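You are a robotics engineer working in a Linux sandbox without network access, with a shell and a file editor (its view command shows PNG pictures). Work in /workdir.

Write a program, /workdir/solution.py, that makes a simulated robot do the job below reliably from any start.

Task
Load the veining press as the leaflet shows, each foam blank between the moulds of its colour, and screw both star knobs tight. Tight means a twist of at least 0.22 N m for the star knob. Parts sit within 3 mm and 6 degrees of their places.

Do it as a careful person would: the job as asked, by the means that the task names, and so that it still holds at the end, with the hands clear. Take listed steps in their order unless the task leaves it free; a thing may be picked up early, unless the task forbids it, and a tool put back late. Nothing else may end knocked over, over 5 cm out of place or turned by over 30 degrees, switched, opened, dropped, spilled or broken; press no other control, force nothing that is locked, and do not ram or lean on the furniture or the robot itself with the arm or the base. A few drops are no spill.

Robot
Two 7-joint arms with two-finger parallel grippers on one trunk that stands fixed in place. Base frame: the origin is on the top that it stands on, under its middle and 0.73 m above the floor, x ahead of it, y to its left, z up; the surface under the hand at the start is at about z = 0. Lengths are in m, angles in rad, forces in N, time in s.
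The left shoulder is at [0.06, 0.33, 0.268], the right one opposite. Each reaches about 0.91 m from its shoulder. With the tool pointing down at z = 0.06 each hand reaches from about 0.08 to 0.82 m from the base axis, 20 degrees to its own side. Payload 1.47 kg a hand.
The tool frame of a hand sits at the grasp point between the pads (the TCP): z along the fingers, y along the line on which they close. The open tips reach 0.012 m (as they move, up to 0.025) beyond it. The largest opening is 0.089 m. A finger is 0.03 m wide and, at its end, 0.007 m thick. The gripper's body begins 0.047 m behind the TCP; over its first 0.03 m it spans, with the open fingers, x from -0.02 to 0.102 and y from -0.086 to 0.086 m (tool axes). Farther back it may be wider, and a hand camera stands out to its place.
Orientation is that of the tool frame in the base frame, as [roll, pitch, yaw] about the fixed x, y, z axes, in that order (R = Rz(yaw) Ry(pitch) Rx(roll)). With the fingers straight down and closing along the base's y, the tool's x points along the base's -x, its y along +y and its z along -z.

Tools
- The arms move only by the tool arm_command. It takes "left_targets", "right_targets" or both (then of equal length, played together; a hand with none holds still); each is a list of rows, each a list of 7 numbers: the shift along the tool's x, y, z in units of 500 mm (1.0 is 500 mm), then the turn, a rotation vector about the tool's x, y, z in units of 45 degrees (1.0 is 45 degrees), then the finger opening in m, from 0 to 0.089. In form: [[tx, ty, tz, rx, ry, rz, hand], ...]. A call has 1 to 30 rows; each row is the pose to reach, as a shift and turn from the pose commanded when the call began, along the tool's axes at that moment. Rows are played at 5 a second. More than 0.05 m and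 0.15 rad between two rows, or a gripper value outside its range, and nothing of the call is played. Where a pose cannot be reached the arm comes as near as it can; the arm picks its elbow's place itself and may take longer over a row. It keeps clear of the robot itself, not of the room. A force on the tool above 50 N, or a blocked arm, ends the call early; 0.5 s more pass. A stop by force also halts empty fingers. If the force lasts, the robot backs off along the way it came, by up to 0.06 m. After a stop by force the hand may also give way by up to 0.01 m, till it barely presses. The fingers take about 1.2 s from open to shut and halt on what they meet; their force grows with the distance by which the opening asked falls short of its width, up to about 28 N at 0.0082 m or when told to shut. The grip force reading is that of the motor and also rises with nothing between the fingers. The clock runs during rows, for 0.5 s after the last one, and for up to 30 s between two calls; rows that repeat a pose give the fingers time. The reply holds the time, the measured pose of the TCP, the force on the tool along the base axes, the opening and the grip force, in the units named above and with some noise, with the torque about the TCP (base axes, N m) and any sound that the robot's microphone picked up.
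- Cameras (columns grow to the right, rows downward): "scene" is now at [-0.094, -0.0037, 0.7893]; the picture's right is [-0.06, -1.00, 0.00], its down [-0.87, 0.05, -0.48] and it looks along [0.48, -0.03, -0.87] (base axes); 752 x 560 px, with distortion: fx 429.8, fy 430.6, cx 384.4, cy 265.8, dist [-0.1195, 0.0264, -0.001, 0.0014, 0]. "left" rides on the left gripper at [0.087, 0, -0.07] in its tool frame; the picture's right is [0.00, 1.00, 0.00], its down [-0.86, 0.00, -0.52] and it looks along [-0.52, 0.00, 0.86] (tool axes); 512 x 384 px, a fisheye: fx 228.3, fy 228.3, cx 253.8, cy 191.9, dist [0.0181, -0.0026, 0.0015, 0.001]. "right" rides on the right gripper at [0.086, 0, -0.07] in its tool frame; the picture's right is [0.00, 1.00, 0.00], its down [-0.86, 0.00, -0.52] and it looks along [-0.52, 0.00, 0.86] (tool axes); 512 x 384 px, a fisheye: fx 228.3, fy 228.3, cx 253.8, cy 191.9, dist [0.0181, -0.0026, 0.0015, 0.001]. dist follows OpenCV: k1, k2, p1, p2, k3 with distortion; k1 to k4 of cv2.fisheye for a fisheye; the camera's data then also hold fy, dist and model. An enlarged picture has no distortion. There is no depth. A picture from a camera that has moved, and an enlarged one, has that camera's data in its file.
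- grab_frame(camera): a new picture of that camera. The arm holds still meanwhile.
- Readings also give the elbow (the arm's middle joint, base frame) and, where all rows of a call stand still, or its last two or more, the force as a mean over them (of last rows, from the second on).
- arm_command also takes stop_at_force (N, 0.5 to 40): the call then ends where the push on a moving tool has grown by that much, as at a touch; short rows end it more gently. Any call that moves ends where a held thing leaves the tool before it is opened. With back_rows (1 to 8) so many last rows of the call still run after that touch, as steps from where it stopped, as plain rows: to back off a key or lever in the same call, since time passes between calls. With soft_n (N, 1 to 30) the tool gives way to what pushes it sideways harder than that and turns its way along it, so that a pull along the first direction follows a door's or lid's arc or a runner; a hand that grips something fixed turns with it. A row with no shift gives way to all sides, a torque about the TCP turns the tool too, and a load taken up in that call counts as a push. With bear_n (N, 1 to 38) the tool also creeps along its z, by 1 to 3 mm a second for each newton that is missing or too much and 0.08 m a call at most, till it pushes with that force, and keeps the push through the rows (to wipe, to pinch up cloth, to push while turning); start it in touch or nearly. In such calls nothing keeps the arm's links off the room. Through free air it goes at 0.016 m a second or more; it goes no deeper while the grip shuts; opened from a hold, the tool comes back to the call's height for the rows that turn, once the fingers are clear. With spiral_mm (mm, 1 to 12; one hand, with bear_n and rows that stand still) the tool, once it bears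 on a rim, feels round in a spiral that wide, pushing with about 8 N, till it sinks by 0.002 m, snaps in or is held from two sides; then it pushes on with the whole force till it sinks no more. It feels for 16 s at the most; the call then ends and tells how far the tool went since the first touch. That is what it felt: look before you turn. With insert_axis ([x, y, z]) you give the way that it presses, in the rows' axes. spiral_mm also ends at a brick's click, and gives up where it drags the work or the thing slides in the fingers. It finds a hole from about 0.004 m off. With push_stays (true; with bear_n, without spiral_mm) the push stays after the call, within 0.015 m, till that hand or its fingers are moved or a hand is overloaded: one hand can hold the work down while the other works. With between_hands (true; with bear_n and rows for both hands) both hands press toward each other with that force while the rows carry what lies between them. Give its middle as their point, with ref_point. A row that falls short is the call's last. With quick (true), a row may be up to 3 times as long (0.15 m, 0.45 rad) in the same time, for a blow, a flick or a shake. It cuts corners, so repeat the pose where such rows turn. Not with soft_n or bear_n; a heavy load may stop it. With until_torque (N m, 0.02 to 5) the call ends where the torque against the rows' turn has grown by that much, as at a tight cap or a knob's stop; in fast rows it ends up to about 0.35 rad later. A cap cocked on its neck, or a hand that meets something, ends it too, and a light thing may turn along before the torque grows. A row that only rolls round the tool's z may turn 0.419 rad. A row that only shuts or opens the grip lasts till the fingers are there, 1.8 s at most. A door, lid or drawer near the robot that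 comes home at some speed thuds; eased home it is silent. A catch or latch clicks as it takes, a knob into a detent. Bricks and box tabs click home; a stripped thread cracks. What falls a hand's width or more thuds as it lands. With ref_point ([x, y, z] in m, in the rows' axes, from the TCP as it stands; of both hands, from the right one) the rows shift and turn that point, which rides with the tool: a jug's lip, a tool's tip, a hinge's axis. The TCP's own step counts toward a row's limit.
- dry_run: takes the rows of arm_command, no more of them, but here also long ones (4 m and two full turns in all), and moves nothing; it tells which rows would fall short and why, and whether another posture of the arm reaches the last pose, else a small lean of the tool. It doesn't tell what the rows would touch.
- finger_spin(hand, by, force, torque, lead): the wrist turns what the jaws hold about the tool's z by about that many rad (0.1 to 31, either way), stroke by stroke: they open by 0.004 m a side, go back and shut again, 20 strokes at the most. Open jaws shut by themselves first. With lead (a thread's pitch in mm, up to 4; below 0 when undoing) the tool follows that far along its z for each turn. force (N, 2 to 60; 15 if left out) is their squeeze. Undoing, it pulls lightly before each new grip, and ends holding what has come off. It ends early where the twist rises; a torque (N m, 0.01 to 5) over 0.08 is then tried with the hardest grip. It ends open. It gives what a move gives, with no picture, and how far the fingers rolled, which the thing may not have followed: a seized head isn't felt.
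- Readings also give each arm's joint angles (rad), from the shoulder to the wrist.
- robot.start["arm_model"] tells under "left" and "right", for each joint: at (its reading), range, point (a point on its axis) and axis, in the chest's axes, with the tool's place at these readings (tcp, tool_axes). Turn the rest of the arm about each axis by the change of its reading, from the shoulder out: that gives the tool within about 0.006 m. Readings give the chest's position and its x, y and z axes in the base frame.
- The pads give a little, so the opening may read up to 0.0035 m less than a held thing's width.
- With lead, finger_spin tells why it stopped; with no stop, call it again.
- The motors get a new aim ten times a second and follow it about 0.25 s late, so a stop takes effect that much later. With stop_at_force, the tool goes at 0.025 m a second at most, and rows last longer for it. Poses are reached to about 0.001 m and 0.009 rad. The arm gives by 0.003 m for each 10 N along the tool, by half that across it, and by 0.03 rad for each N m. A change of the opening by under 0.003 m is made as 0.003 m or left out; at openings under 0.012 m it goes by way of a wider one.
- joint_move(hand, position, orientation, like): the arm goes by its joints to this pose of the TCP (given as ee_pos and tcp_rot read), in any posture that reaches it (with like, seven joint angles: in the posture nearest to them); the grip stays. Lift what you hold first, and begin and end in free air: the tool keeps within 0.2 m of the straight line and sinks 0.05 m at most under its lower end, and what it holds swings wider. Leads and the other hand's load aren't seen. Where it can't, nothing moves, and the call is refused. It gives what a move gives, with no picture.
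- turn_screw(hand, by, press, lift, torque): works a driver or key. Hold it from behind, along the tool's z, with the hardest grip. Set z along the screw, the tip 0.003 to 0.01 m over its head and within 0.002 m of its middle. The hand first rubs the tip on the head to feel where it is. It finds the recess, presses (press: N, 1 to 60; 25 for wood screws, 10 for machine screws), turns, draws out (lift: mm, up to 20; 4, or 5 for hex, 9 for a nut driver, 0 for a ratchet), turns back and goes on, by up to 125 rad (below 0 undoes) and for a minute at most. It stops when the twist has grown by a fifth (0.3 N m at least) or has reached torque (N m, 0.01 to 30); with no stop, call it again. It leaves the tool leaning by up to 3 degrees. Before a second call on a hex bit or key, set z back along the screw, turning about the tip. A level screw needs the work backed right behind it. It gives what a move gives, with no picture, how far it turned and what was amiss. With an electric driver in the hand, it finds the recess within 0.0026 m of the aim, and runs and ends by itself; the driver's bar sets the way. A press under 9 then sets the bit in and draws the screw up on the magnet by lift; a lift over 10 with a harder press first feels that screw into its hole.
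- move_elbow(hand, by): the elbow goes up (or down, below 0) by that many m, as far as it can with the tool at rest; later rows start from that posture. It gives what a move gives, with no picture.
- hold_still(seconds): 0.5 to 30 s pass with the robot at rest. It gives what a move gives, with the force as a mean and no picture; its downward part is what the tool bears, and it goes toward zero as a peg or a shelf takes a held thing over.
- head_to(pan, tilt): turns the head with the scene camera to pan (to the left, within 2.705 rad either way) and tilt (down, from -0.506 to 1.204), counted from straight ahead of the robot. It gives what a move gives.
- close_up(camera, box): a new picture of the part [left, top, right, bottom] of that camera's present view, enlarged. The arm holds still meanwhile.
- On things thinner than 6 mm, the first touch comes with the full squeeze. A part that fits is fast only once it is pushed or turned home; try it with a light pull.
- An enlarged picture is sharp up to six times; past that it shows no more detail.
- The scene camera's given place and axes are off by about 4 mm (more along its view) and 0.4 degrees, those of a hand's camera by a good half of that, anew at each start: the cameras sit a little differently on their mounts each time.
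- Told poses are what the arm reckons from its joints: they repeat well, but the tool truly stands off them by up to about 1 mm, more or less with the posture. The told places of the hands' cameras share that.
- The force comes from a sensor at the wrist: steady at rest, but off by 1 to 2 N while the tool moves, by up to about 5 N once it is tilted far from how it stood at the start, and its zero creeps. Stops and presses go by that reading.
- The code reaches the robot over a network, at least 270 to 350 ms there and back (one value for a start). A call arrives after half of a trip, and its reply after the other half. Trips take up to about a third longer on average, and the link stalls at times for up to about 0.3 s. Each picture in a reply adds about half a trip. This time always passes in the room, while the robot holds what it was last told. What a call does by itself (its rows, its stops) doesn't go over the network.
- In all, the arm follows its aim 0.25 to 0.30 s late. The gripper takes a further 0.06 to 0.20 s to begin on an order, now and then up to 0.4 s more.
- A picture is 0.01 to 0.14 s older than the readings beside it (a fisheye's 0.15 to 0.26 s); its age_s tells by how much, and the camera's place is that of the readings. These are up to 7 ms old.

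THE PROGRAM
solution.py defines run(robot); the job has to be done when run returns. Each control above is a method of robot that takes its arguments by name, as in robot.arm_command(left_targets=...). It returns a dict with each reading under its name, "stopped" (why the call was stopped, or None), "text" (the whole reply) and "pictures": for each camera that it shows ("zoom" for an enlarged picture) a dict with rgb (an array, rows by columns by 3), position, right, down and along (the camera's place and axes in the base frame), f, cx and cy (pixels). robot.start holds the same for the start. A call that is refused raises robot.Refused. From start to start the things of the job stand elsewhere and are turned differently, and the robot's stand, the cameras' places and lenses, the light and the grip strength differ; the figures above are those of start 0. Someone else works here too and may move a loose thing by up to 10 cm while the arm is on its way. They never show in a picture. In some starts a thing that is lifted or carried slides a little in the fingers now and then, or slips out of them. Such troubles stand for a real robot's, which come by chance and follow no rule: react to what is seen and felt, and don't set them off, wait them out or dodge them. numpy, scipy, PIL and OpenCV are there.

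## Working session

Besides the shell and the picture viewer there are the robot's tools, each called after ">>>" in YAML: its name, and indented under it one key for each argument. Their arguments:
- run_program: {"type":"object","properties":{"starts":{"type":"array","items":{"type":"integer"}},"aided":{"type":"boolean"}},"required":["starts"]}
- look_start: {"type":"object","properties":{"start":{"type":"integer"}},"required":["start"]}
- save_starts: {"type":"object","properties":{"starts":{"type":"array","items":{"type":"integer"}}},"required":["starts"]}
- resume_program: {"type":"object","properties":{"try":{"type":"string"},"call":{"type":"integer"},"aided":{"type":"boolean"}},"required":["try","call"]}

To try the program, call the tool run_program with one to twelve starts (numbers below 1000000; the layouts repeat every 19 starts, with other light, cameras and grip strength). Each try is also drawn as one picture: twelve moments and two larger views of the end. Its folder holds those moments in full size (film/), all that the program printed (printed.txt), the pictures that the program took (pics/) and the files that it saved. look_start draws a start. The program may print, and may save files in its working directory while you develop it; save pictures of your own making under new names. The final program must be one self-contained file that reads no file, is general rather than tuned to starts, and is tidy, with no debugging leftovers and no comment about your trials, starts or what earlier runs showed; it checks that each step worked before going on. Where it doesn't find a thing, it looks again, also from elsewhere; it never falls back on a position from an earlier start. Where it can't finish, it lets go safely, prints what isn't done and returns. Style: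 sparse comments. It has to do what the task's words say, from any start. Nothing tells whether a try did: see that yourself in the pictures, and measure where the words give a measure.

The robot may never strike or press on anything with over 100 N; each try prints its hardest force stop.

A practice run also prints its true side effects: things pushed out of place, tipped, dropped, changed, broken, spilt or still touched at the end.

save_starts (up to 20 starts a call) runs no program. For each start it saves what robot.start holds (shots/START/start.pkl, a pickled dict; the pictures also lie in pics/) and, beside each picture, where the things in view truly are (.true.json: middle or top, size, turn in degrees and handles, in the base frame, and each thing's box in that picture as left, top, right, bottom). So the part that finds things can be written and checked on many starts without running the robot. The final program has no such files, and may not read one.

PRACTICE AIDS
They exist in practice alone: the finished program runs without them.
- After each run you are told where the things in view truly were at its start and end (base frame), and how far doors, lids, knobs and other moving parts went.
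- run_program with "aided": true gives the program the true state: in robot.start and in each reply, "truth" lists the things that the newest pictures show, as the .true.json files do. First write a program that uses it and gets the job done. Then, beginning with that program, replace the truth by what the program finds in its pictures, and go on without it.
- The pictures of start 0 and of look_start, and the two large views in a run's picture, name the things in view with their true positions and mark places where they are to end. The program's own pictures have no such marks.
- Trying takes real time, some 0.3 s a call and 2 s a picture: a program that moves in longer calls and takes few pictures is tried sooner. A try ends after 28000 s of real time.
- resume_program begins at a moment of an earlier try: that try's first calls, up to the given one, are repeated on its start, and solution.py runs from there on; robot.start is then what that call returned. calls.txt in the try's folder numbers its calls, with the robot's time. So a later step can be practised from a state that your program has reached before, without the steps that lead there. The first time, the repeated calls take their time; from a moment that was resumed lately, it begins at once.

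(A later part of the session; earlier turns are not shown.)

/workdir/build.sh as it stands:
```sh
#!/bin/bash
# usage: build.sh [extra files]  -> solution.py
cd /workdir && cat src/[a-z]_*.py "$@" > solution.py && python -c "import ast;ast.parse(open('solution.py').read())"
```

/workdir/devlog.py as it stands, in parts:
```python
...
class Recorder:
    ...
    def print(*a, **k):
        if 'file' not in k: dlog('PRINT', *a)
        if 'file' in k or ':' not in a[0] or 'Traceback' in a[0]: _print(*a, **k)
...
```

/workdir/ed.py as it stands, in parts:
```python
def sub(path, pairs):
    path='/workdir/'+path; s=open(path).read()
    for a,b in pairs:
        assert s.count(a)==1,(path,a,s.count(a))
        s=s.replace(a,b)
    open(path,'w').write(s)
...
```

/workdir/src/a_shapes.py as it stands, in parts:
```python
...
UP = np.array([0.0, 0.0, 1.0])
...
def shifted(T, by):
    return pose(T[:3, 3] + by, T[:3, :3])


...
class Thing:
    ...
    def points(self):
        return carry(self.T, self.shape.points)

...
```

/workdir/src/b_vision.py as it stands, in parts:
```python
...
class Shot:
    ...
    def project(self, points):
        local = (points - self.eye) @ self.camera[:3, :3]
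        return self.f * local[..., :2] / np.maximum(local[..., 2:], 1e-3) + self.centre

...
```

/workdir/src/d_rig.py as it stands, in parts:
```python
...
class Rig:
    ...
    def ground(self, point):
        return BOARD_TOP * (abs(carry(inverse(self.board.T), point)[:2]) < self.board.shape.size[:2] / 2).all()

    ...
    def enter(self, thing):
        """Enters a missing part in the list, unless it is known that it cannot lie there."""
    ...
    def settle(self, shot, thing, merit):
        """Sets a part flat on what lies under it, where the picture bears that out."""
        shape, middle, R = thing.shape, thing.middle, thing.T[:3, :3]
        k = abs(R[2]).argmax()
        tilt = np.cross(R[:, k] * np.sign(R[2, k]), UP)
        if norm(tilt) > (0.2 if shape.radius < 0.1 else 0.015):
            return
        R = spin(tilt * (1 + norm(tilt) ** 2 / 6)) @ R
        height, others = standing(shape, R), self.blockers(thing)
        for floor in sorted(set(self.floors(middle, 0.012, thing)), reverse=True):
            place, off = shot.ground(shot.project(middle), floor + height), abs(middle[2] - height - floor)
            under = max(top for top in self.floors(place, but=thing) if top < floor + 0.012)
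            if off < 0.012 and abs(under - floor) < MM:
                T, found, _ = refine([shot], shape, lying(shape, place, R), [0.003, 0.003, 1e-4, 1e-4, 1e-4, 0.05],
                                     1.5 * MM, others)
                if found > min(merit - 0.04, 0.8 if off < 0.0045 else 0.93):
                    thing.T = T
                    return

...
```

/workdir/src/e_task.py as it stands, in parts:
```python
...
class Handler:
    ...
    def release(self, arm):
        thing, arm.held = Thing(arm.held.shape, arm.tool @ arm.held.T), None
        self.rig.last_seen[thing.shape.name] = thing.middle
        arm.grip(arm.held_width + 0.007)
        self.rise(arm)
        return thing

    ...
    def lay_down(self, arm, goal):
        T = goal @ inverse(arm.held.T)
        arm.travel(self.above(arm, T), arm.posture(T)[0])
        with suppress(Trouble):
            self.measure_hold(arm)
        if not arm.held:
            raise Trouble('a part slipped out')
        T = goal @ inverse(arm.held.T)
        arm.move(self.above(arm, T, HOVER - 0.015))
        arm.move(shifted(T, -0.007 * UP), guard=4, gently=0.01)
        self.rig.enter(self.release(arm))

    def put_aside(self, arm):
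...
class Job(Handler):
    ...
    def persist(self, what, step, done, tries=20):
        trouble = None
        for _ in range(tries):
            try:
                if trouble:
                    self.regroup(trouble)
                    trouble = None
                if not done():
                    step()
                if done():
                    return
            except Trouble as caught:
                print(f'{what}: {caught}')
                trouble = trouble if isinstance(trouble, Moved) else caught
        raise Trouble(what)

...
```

```bash
cd /workdir && cat ed.py && cat src/b_vision.py
```

```text
def sub(path, pairs):
    path='/workdir/'+path; s=open(path).read()
    for a,b in pairs:
        assert s.count(a)==1,(path,a,s.count(a))
        s=s.replace(a,b)
    open(path,'w').write(s)
def between(path,a,b,new):
    path='/workdir/'+path; s=open(path).read(); assert s.count(a)==1,a
    i=s.index(a); j=s.index(b,i+1) if b else len(s)
    open(path,'w').write(s[:i]+new+s[j:])

# ---------------------------------------------------------------- pictures

class Shot:
    """An enlarged picture, with its camera and the solids that stand in its view."""

    def __init__(self, picture, correction=None, cast=(0, 0), blockers=()):
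        self.rgb = np.asarray(picture['rgb'], np.float32)
        self.size = np.array(self.rgb.shape[1::-1])
        u, _, v = np.linalg.svd(np.array([picture[k] for k in ('right', 'down', 'along')], float).T)
        self.told = pose(picture['position'], u @ v)
        self.camera = self.told if correction is None else correction @ self.told
        self.f, self.centre = picture['f'], np.array([picture['cx'], picture['cy']])
        self.cast, self.blockers = np.array(cast), list(blockers)
        self.blurs = {}

    @property
    def eye(self):
        return self.camera[:3, 3]

    def project(self, points):
        local = (points - self.eye) @ self.camera[:3, :3]
        return self.f * local[..., :2] / np.maximum(local[..., 2:], 1e-3) + self.centre

    def pixel(self, point):
        return max((point - self.eye) @ self.camera[:3, 2], 0.01) / self.f

    def ground(self, uv, z):
        uv = np.asarray(uv, float)
        ray = np.concatenate([(uv - self.centre) / self.f, np.ones(uv.shape[:-1] + (1,))], -1) @ self.camera[:3, :3].T
        return self.eye + ray * (z - self.eye[2]) / np.minimum(ray[..., 2:], -1e-3)

    def inside(self, uv, border=3):
        return ((uv > border) & (uv < self.size - 1 - border)).all(-1)

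    def blurred(self, level):
        if level not in self.blurs:
            image = cv2.GaussianBlur(self.rgb, (0, 0), 0.8 * level)
            self.blurs[level] = image, float(np.median(norm(image[::4, level:] - image[::4, :-level])))
        return self.blurs[level]

    def chroma(self, rgb):
        light = np.log(rgb + 2)
        return light[..., [0, 2]] - light[..., 1:2] - self.cast

    def clear(self, points, solids):
        seen = self.inside(self.project(points))
        for solid in solids:
            if seen.any():
                seen[seen] = ~solid.hides(self.eye, points[seen])
        return seen


def facing(shot, shape, T, about=None):
    """The edge points that face the camera (all, or about so many), their directions and weights."""
    eye = carry(inverse(T), shot.eye)
    view = eye - shape.points
    face, other = (view * shape.faces).sum(1) > 0, (view * shape.others).sum(1) > 0
    weight = np.where(face & other, shape.creases, face ^ other)
    keep = np.flatnonzero(weight > 0)
    if about:
        keep = keep[::max(1, len(keep) // about)]
    else:
        for solid in shape.solids:
            keep = keep[~solid.hides(eye, shape.points[keep])]
    return shape.points[keep], shape.tangents[keep], weight[keep]


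def directions(shot, points, tangents):
    uv = shot.project(points)
    along = shot.project(points + tangents * 1e-4) - uv
    return uv, along / (norm(along)[:, None] + 1e-12)


class Trace:
    """The picture's edges within reach of a shape's edges."""

    def __init__(self, shot, shape, T, reach, others=()):
        self.shot = shot
        self.pixel = shot.pixel(carry(T, shape.middle))
        points, tangents, weight = facing(shot, shape, T)
        seen = shot.clear(carry(T, points), shot.blockers + list(others))
        self.share = weight[seen].sum() / max(weight.sum(), 1e-9)
        self.points, self.weight = points[seen], weight[seen]
        if not seen.any():
            return
        self.uv, along = directions(shot, carry(T, self.points), tangents[seen] @ T[:3, :3].T)
        self.normals = along[:, ::-1] * (1, -1)
        self.reach = max(reach / self.pixel, 2.5)
        level = int(np.clip(self.reach / 6, 1, 4))
        image, noise = shot.blurred(level)
        n = math.ceil(2 * self.reach / level) + 2
        steps = np.arange(-n, n + 1) * level / 2
        profile = 0
        for side in np.linspace(-1, 1, 5) * np.clip(0.6 * MM / self.pixel, 1.5, 5):
            at = (self.uv + side * along)[:, None] + self.normals[:, None] * steps[:, None]
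            profile = profile + cv2.remap(image, at.astype(np.float32), None, cv2.INTER_LINEAR,
                                          borderMode=cv2.BORDER_REPLICATE) / 5
        slope = norm(profile[:, 2:] - profile[:, :-2])
        a, b, c = slope[:, :-2], slope[:, 1:-1], slope[:, 2:]
        floor = 0.8 + 1.3 * noise
        self.offsets = steps[2:-2] + level / 4 * (a - c) / np.minimum(a - 2 * b + c, -1e-6)
        padded = np.pad(slope, ((0, 0), (5, 5)))
        sharp = b > 1.35 * np.minimum(padded[:, :-12], padded[:, 12:])
        self.strength = ((b > a) & (b >= c) & (b > floor) & sharp) * b / (b + 3 * floor)
        self.strength *= (b / (b.max(1, keepdims=True) + 1e-9)) ** 0.3

    def match(self, T, spread):
        """Each point's distance (pixels) from the edge that suits it best, and that edge's strength."""
        moved = ((self.shot.project(carry(T, self.points)) - self.uv) * self.normals).sum(1)
        gaps = self.offsets - moved[:, None]
        best = np.arange(len(gaps)), np.argmax(self.strength * np.exp(-0.5 * (gaps / spread) ** 2), 1)
        return gaps[best], self.strength[best]


def refine(shots, shape, T, slack, reach=3 * MM, others=(), axes=np.eye(3)):
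    """Fits a pose to the edges; slack is how far it may stray along and about the axes.

    Returns the pose, the share of the edges in view that were found, and the share in view.
    """
    start, centre = T, carry(T, shape.middle)
    prior = np.diag(1 / np.asarray(slack, float) ** 2)
    x = np.zeros(6)

    def placed(x):
        R = spin(axes @ x[3:])
        return pose(centre + axes @ x[:3] + R @ (start[:3, 3] - centre), R @ start[:3, :3])

    for stage in (reach, reach / 2, min(reach / 4, 0.7 * MM)):
        traces = [Trace(shot, shape, T, stage, others) for shot in shots]
        share = max(t.share for t in traces)
        traces = [t for t in traces if len(t.points) >= 8]
        if not traces:
            return T, 0.0, share
        for shrink in (0.6, 0.45, 0.35, 0.25):
            H, g = prior.copy(), -prior @ x
            for t in traces:
                spread = t.reach * shrink
                gaps, strength = t.match(T, spread)
                points = carry(T, t.points)
                uv = t.shot.project(points)
                pull = np.stack([((t.shot.project(points + d * 1e-5) - uv) * t.normals).sum(1) / 1e-5
                                 for d in np.eye(3)], 1)
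                J = np.hstack([pull @ axes, np.cross(points - carry(T, shape.middle), pull) @ axes])
                w = t.weight * strength / (1 + (gaps / spread) ** 2) ** 2 / (0.5 + (0.25 * MM / t.pixel) ** 2 + spread ** 2)
                H += J.T @ (J * w[:, None])
                g += J.T @ (gaps * w)
            x = x + np.linalg.solve(H, g)
            T = placed(x)
    found = total = 0
    for t in traces:
        tolerance = max(1.0, 0.45 * MM / t.pixel)
        gaps, strength = t.match(T, tolerance)
        found += t.weight @ ((strength > 0) / (1 + (gaps / tolerance) ** 4))
        total += t.weight.sum()
    return T, found / total, share


def colours(shot, shape, T, others=()):
    """The chroma of each of the shape's patches in view: as seen, and as drawn."""
    pairs = []
    for colour, points in shape.paints:
        if T[2, 2] < 0.5:
            points = (points - shape.middle) * (0.8, 0.8, 0.4) + shape.middle
            colour = shape.paints[0][0]
        points = carry(T, points)
        points = points[shot.clear(points, shot.blockers + list(others))]
        if len(points) >= 4:
            uv = shot.project(points).round().astype(int)
            pairs.append((np.median(shot.chroma(shot.blurred(1)[0][uv[:, 1], uv[:, 0]]), 0), np.array(COLOURS[colour])))
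    return pairs


def colour_miss(shot, shape, T, others=()):
    """How far the patches' colours are from the drawing's, with allowance for gloss."""
    return max((norm(seen - drawn * np.clip(seen @ drawn / (drawn @ drawn), 0.55, 1.2))
                for seen, drawn in colours(shot, shape, T, others)), default=1.0)


def colour_cast(shot, shape, T):
    return next((seen - drawn for seen, drawn in colours(shot, shape, T)), 0)


def veins(shot, points):
    """How strongly thin dark lines show between these points, against the picture's grain."""
    light = shot.blurred(1)[0].mean(2)
    dips = cv2.GaussianBlur(light, (0, 0), 1.2 * MM / shot.pixel(points.mean(0))) - light
    mask = np.zeros(light.shape, np.uint8)
    cv2.fillConvexPoly(mask, cv2.convexHull(shot.project(points).round().astype(np.int32)), 1)
    if mask.sum() < 200:
        return np.inf
    low, middle, high = np.percentile(dips[mask > 0], (1, 50, 99))
    return (high + low - 2 * middle) / np.median(light[mask > 0])


def search(shot, shape, poses, span):
    """Slides each pose level by up to span; returns the best few, by how the edges' directions agree."""
    centre = carry(poses[0], shape.middle)
    pixel = shot.pixel(centre)
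    scale = max(shape.grain / pixel, 1.0)
    slide = math.ceil(span / pixel / scale)
    half = math.ceil(1.4 * shape.radius / pixel / scale)
    origin = shot.project(centre)
    grid = np.arange(-half - slide, half + slide + 1) * scale
    at = (origin + np.stack(np.meshgrid(grid, grid), -1)).astype(np.float32)
    image, noise = shot.blurred(max(1, round(scale)))
    crop = cv2.remap(image, at, None, cv2.INTER_LINEAR, borderMode=cv2.BORDER_REPLICATE)
    gx, gy = (cv2.Sobel(crop, -1, *d) / 8 for d in ((1, 0), (0, 1)))
    xx, yy, xy = (gx * gx).sum(2), (gy * gy).sum(2), (gx * gy).sum(2)
    field = np.dstack([xx - yy, 2 * xy]) / (xx + yy + (2.5 + 2 * noise) ** 2)[..., None]
    field = cv2.GaussianBlur(field * shot.inside(at)[..., None], (0, 0), 0.9)
    windows = sliding_window_view(field, (2 * slide + 1,) * 2, (0, 1))
    results = []
    for T in poses:
        points, tangents, weight = facing(shot, shape, T, 70)
        uv, along = directions(shot, carry(T, points), tangents @ T[:3, :3].T)
        u, v = np.clip(((uv - origin) / scale).round().astype(int) + half, 0, 2 * half).T
        wanted = np.stack([along[:, 1] ** 2 - along[:, 0] ** 2, -2 * along[:, 0] * along[:, 1]], 1)
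        wanted *= weight[:, None] / weight.sum()
        score = np.tensordot(wanted.astype(np.float32), windows[v, u], 2)
        j, i = np.unravel_index(score.argmax(), score.shape)
        middle = carry(T, shape.middle)
        found = shot.ground(shot.project(middle) + (np.array([i, j]) - slide) * scale, middle[2])
        results.append((float(score[j, i]), shifted(T, found - middle)))
    results.sort(key=lambda r: -r[0])
    best = []
    for score, T in results:
        if score > 0.75 * results[0][0] and all(norm(spin_of(T[:3, :3] @ B[:3, :3].T)) > 0.3 for _, B in best):
            best.append((score, T))
    return best[:3]


def likeness(shot, shape, points):
    """How well the picture's colour at these places suits the shape."""
    uv = shot.project(points)
    inside = shot.inside(uv)
    rgb = cv2.remap(shot.blurred(1)[0], uv.astype(np.float32), None, cv2.INTER_LINEAR)
    main = shape.paints[0][0]
    width = 0.09 if main in ('white', 'board') else 0.17
    like = np.max([np.exp(-0.5 * (norm(shot.chroma(rgb) - COLOURS[c]) / width) ** 2) for c, _ in shape.paints], 0)
    if main in ('white', 'board') and inside.any():
        light = rgb.mean(2)
        dark, bright = np.percentile(light[inside], (10, 99))
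        like *= (light > dark + 0.3 * (bright - dark)) == (main == 'white')
    return like * inside


def search_span(shape):
    return max(0.016, 0.22 * shape.size[1])


def lying(shape, middle, R):
    """The pose of a shape with its middle at that place."""
    return pose(middle - R @ shape.middle, R)


def standing(shape, R):
    """How high the middle of a shape that is turned so is over the floor."""
    return -((shape.corners - shape.middle) @ R[2]).min()


def rest_poses(shot, shape, seed, floor, thorough):
    """Lists of poses in which a part may lie there; thorough ones have it fallen over or leaning."""
    for R in shape.rests:
        upright, flat = R[2, 2] > 0.5, abs(R[2, 2]) > 0.5
        if (flat and not upright and shape.flip) or not (upright or thorough or shape.flip):
            continue
        period = shape.period if flat else 2 * math.pi
        n = max(1, math.ceil(period * shape.radius / (4.5 * shape.grain)))
        leans = [np.zeros(3)]
        if thorough and flat:
            most = 0.36 if shape.radius > 0.1 else 0.75
            leans += [*lift(circle(most / 2.2, n=8), 0), *lift(circle(most, n=12), 0)]
        poses = []
        for lean, k in itertools.product(leans, range(n)):
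            turned = spin(lean) @ turn(2, period * (k / n - 0.5)) @ R
            poses.append(lying(shape, shot.ground(shot.project(seed), floor + standing(shape, turned)), turned))
        yield poses[:n]
        if poses[n:]:
            yield poses[n:]


def judge(shot, shape, T, others=()):
    """Refines a guess; returns its merit (0 where it is not this shape) and its pose."""
    near = norm(T[:3, 3] - shot.eye) < 0.45
    tilt = 0.15 if near or shape.name == 'bar' or 0.1 < abs(T[2, 2]) < 0.99 else 0.03
    slack = [0.01, 0.01, 0.008 if near else 0.002, tilt, tilt, 0.2]
    T, found, share = refine([shot], shape, T, slack, max(3 * MM, 4 * shape.grain), others)
    if shape.name == 'bar':
        T, found, share = refine([shot], shape, T, slack, 4 * shape.grain, others)
    sunk = carry(T, shape.corners)[:, 2].min() < -0.005
    if share < 0.55 or found < 0.72 or sunk or colour_miss(shot, shape, T, others) > 0.23:
        return 0.0, T
    return found * (0.8 + 0.2 * share), T


def track(shot, thing, span=0.014, others=()):
    """Finds a thing again near its last place; returns the merit and the pose."""
    shape, best = thing.shape, judge(shot, thing.shape, thing.T, others)
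    if best[0] < 0.9:
        turns = np.arange(-3, 4) * 4 * shape.grain / shape.radius
        poses = [lying(shape, thing.middle, turn(2, a) @ thing.T[:3, :3]) for a in turns]
        for _, T in search(shot, shape, poses, span)[:2]:
            best = max(best, judge(shot, shape, T, others), key=first)
    return best


def examine(shot, shape, seed, floors, others=(), thorough=False):
    """The best pose of a shape near a place, and its merit; an upright one goes before others that fit as well."""
    results = [(0.0, None)]
    for floor in floors:
        for poses in rest_poses(shot, shape, seed, floor, thorough):
            for score, T in search(shot, shape, poses, search_span(shape)):
                if score > 0.4:
                    merit, T = judge(shot, shape, T, others)
                    odd = thorough and T[2, 2] < 0.9
                    results.append((merit * min(1, 0.65 + 0.55 * score) - 0.04 * odd, T))
            if max(r[0] for r in results) > 0.95:
                break
    return max(results, key=first)


def seeds(shot, shape, zone, taken, floor, dim=0.0):
    """The places in the zone that have the shape's colour, patches of its size first; things taken are dimmed."""
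    low, high = zone
    cell, level = 3 * shape.grain, floor + min(shape.size[2] / 2, 0.016 if shape.radius < 0.1 else 0.006)
    xs, ys = np.arange(low[0], high[0], cell), np.arange(low[1], high[1], cell)
    points = np.stack(np.broadcast_arrays(xs[:, None], ys[None], level), -1)
    like = likeness(shot, shape, points)
    untried, free, done = np.ones_like(like), np.ones_like(like), 0
    blur, least = max(shape.size[:2]) / 4 / cell, (0.15 if dim else 0.25) * min(shape.size[:2]) / max(shape.size[:2])
    around = cv2.GaussianBlur(like, (0, 0), min(4 * blur, 20))
    while True:
        for solid in taken[done:]:
            corners = shot.ground(shot.project(solid.corners), level)[:, :2]
            corners = ((corners - low) / cell)[:, ::-1].clip(-1e4, 1e4).round().astype(np.int32)
            cv2.fillConvexPoly(free, cv2.convexHull(corners), dim)
        done = len(taken)
        heat = cv2.GaussianBlur(like * free, (0, 0), blur, borderType=cv2.BORDER_CONSTANT) * untried
        if heat.max() < least:
            return
        i, j = np.unravel_index((heat * (heat >= least) * (1.05 - around) ** 2).argmax(), heat.shape)
        cv2.circle(untried, (int(j), int(i)), round(search_span(shape) / cell), 0, -1)
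        yield points[i, j]


def detect(shot, shape, zone, taken, floor=0.009):
    """All that look like this shape in the zone, beside the solids taken, as (merit, thing)."""
    found, taken = [], list(taken)
    for seed in itertools.islice(seeds(shot, shape, zone, taken, floor), 30):
        merit, T = examine(shot, shape, seed, [floor])
        if merit > 0.72:
            found.append((merit, Thing(shape, T)))
            if merit > 0.85:
                taken += found[-1][1].solids()
    return found
```

```bash
cd /workdir && cat devlog.py lg.sh stats.py && wc -l fuzz.py
```

```text
# ---- development logging
import pickle, time, traceback, functools, base64
np.set_printoptions(precision=2, suppress=True, linewidth=200)
LOG = open('dev.txt', 'w')
REC = []
NOW = [0, 0.0]
def dlog(*a):
    print(f'{NOW[0]:4d} {NOW[1]:6.1f}', *a, file=LOG, flush=True)
def dsc(T): return f'{T[:3,3]*1000} r{spin_of(T[:3,:3])*1000}'
def wrapm(cls, name, after):
    f = getattr(cls, name)
    @functools.wraps(f)
    def g(self, *a, **k):
        r = f(self, *a, **k)
        try: after(self, r, *a, **k)
        except Exception as e: dlog('logerr', name, repr(e))
        return r
    setattr(cls, name, g)
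class Recorder:
    def __init__(s, robot): s.robot = robot; s.start = robot.start; s.Refused = robot.Refused
    def __getattr__(s, name):
        def f(**k):
            NOW[0] += 1
            try: r = getattr(s.robot, name)(**k)
            except s.Refused as e:
                REC.append((name, k, str(e))); dlog('REFUSED', name, e); raise
            NOW[1] = r.get('time_s', NOW[1])
            REC.append((name, k, {**r, 'pictures': {c: {a: b for a, b in p.items() if a != 'rgb'} for c, p in r.get('pictures', {}).items()}}))
            if name != 'close_up':
                for h in ('left', 'right'):
                    if k.get('hand') == h or h + '_targets' in k:
                        o = {a: b for a, b in k.items() if a not in ('hand', 'position', 'orientation', 'like') and 'targets' not in a}
                        dlog('  .', name[:5], h[0], len(k.get(h + '_targets', [])) or '', o or '', np.array(r[h + '_ee_pos']) * 1000, 'q', np.array(r[h + '_joint angles']), 'F', r[h + '_wrist_force'], 'Mz', r[h + '_moment'][2], 'w', r[h + '_gripper_width'], r[h + '_finger_force'], (r['stopped'] or '')[:110])
            return r
        return f
wrapm(Rig, 'gather', lambda s, r, *a, **k: dlog('gather', a[1:] if len(a) > 1 and len(a[1]) < 5 else '', 'missing', [n for n in PARTS if s.missing(n) > 0]))
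wrapm(Rig, 'survey', lambda s, r: [dlog('thing', t.shape.name, dsc(t.T)) for t in [s.board] + s.things()] + [dlog('casts', s.casts, 'scene', s.scene_correction[:3, 3] * 1000)])
wrapm(Rig, 'calibrate', lambda s, r, arm: dlog('calib', arm.name, r.x * 1000, 'med', np.percentile(abs(r.fun), (50, 90)), dsc(s.base.T)))
wrapm(Rig, 'inspect', lambda s, r, arm, t: dlog('inspect', t.shape.name, r, dsc(t.T)))
wrapm(Rig, 'measure_base', lambda s, r, *a, **k: dlog('base', dsc(s.base.T)))
wrapm(Handler, 'pick', lambda s, p, *a, **k: dlog('picked', p.thing.shape.name, p.arm.name, 'cost', round(p.cost, 2), 'lean', round(lean(p.thing.T @ p.grasp.T), 2), 'open', round(p.opening, 4), 'hold', dsc(p.arm.held.T)))
wrapm(Handler, 'measure_hold', lambda s, r, arm: dlog('hold', round(r, 2), dsc(inverse(pose(R=DOWN)) @ arm.held.T)))
wrapm(Job, 'view_seat', lambda s, r, arm, seat: dlog('SEAT', seat.name, None if r is None else dsc(inverse(s.seat_pose(seat)) @ r)))
wrapm(Handler, 'shift', lambda s, r, t: dlog('SHIFT', t.shape.name, r))
wrapm(Handler, 'drag', lambda s, r, t: dlog('SHIFT drag', t.shape.name, r))
wrapm(Rig, 'scrutinize', lambda s, r, shot, shape, *a: dlog('scrutinize', shape.name, round(r[0], 2), r[1] is not None and dsc(r[1])))
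wrapm(Job, 'measure_knob', lambda s, r, arm, seat: dlog('knob', dsc(s.rig.seated[seat].T)))
wrapm(Job, 'tighten', lambda s, r, arm, idle: dlog('TIGHT', r, idle, arm.reading('moment')))
_veins = veins
def veins(*a):
    v = _veins(*a); dlog('veins', round(v, 4)); return v
wrapm(Arm, 'move', lambda s, r, T, **k: dlog('    miss', (s.tool[:3, 3] - T[:3, 3]) * 1000, spin_of(s.tool[:3, :3] @ T[:3, :3].T) * 1000))
STATES = {}
def dump(job):
    r = job.rig; seats = job.seats
    tt = lambda t: (t.shape.name, t.T.copy()) if t else None
    STATES[NOW[0]] = dict(board=tt(r.board), base=tt(r.base), loose=[tt(t) for t in r.loose], seated={seats.index(s): tt(t) for s, t in r.seated.items()},
        casts=dict(r.casts), scene=r.scene_correction, arms={n: (a.correction, a.aim, a.opening, tt(a.held), a.held_width, a.parked) for n, a in r.arms.items()})
def restore(job, st):
    r = job.rig; seats = job.seats
    tt = lambda t: Thing(SHAPES[t[0]], t[1]) if t else None
    r.board, r.base, r.loose = tt(st['board']), tt(st['base']), [tt(t) for t in st['loose']]
    r.seated = {seats[i]: tt(t) for i, t in st['seated'].items()}
    r.casts, r.scene_correction = st['casts'], st['scene']; r.surveyed = True
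    for n, a in r.arms.items():
        a.correction, a.aim, a.opening, h, a.held_width = st['arms'][n][:5]; a.held = tt(h)
        y = r.board.T[1, 3]
        a.parked = st['arms'][n][5] if len(st['arms'][n]) > 5 else a.posture(downward((0.37, y - a.side * 0.42, 0.3), math.pi - a.side * 0.3))[0]
def marked(cls, name):
    f = getattr(cls, name)
    def g(self, *a, **k):
        dump(self); dlog('MARK', name, *[getattr(x, 'name', '') for x in a]); return f(self, *a, **k)
    setattr(cls, name, g)
for _n in ('fill', 'screw', 'regroup'):
    if hasattr(Job, _n): marked(Job, _n)
RESUME = None
_init = Job.__init__
def init(self, robot):
    if RESUME:
        start, st, call = pickle.loads(base64.b64decode(RESUME))
        for p in start['pictures'].values(): p['rgb'] = np.zeros(p['rgb'], np.uint8)
        now = robot.start; robot.start = start; NOW[0] = call
    _init(self, robot)
    if RESUME:
        self.rig.state.update(now); restore(self, st)
    JOBS.append(self)
JOBS = []
Job.__init__ = init
_print = print
_run = run
def run(robot):
    global print
    def print(*a, **k):
        if 'file' not in k: dlog('PRINT', *a)
        if 'file' in k or ':' not in a[0] or 'Traceback' in a[0]: _print(*a, **k)
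    t0 = time.process_time()
    try: _run(Recorder(robot))
    except Exception:
        print(traceback.format_exc()[-1500:])
    finally:
        if JOBS: dump(JOBS[0])
        pickle.dump((JOBS[0].rig.robot.start, REC), open('rec.pkl', 'wb')); pickle.dump(STATES, open('states.pkl', 'wb'))
        _print('calls', NOW[0], 'time', NOW[1], 'cpu', round(time.process_time() - t0))
#!/bin/bash
# lg.sh RUN [from-call to-call [width]]: short log, or the full one in a range of calls (Q=1 keeps joints)
f=/workdir/runs/${1%%_*}_start${1##*_}/dev.txt
if [ -z "$2" ]; then grep 'PRINT\|SHIFT\|TIGHT\|REFUSED' $f | sed 's/  */ /g' | uniq -f2 | cut -c1-130
else awk -v a=$2 -v b=$3 '$1>=a && $1<=b' $f | grep -v ' miss ' | sed 's/stop_at_force/saf/; s/  */ /g; s/stopped in row//' | { [ -z "$Q" ] && sed 's/q \[[^]]*\] //' || cat; } | uniq -f2 | cut -c1-${4:-150}; fi
import sys,glob,re
for f in sorted(glob.glob(f'runs/{sys.argv[1]}*/dev.txt')):
    out=[];cur=None
    for l in open(f):
        p=l.split()
        if len(p)<3: continue
        if p[2]=='picked':
            i=p.index('cost'); cur=[''.join(w[0] for w in p[3:i-1])+p[i-1][0].upper(),0,0,0]; out.append(cur)
        elif p[2]=='hold' and cur: cur[1]+=1
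        elif p[2]=='MARK': cur=None
        elif cur and 'spiral' in l: cur[2]+=1
        if cur and ' F [' in l:
            F=[float(x) for x in l.split(' F [')[1].split(']')[0].split(',')]; cur[3]=max(cur[3],(F[0]**2+F[1]**2)**.5)
    print(f.split('/')[1],' '.join(f"{n}{h}{'s'*s}/{F:.0f}" for n,h,s,F in out))
88 fuzz.py
```

```bash
cd /workdir && python - <<'E'
from ed import sub
sub('src/e_task.py',[
("""        self.rig.enter(self.release(arm))
""","""        thing = self.release(arm)
        self.rig.enter(Thing(thing.shape, shifted(thing.T, (goal[2, 3] - 0.003 - thing.T[2, 3]) * UP)))
"""),
("""            except Trouble as caught:
                print(f'{what}: {caught}')""","""            except (Trouble, ValueError) as caught:
                print(f'{what}: {caught}')"""),
])
sub('src/d_rig.py',[
("""        shape, middle, R = thing.shape, thing.middle, thing.T[:3, :3]
        k = abs(R[2]).argmax()
""","""        sunk = max(self.ground(p) - p[2] for p in thing.points[::4])
        if 0 < sunk < 0.005:
            thing.T = shifted(thing.T, shot.ground(shot.project(thing.middle), thing.middle[2] + sunk) - thing.middle)
        shape, middle, R = thing.shape, thing.middle, thing.T[:3, :3]
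        k = abs(R[2]).argmax()
""")])
E
./build.sh && export OMP_NUM_THREADS=1 OPENBLAS_NUM_THREADS=1 && timeout 500 python fuzz.py 2 60-70 2>&1 | tail -15; nproc
```

```text
11 of 11
1
```

```bash
cd /workdir && ./build.sh devlog.py && cp -r src src_v1
```

```text
(no output)
```

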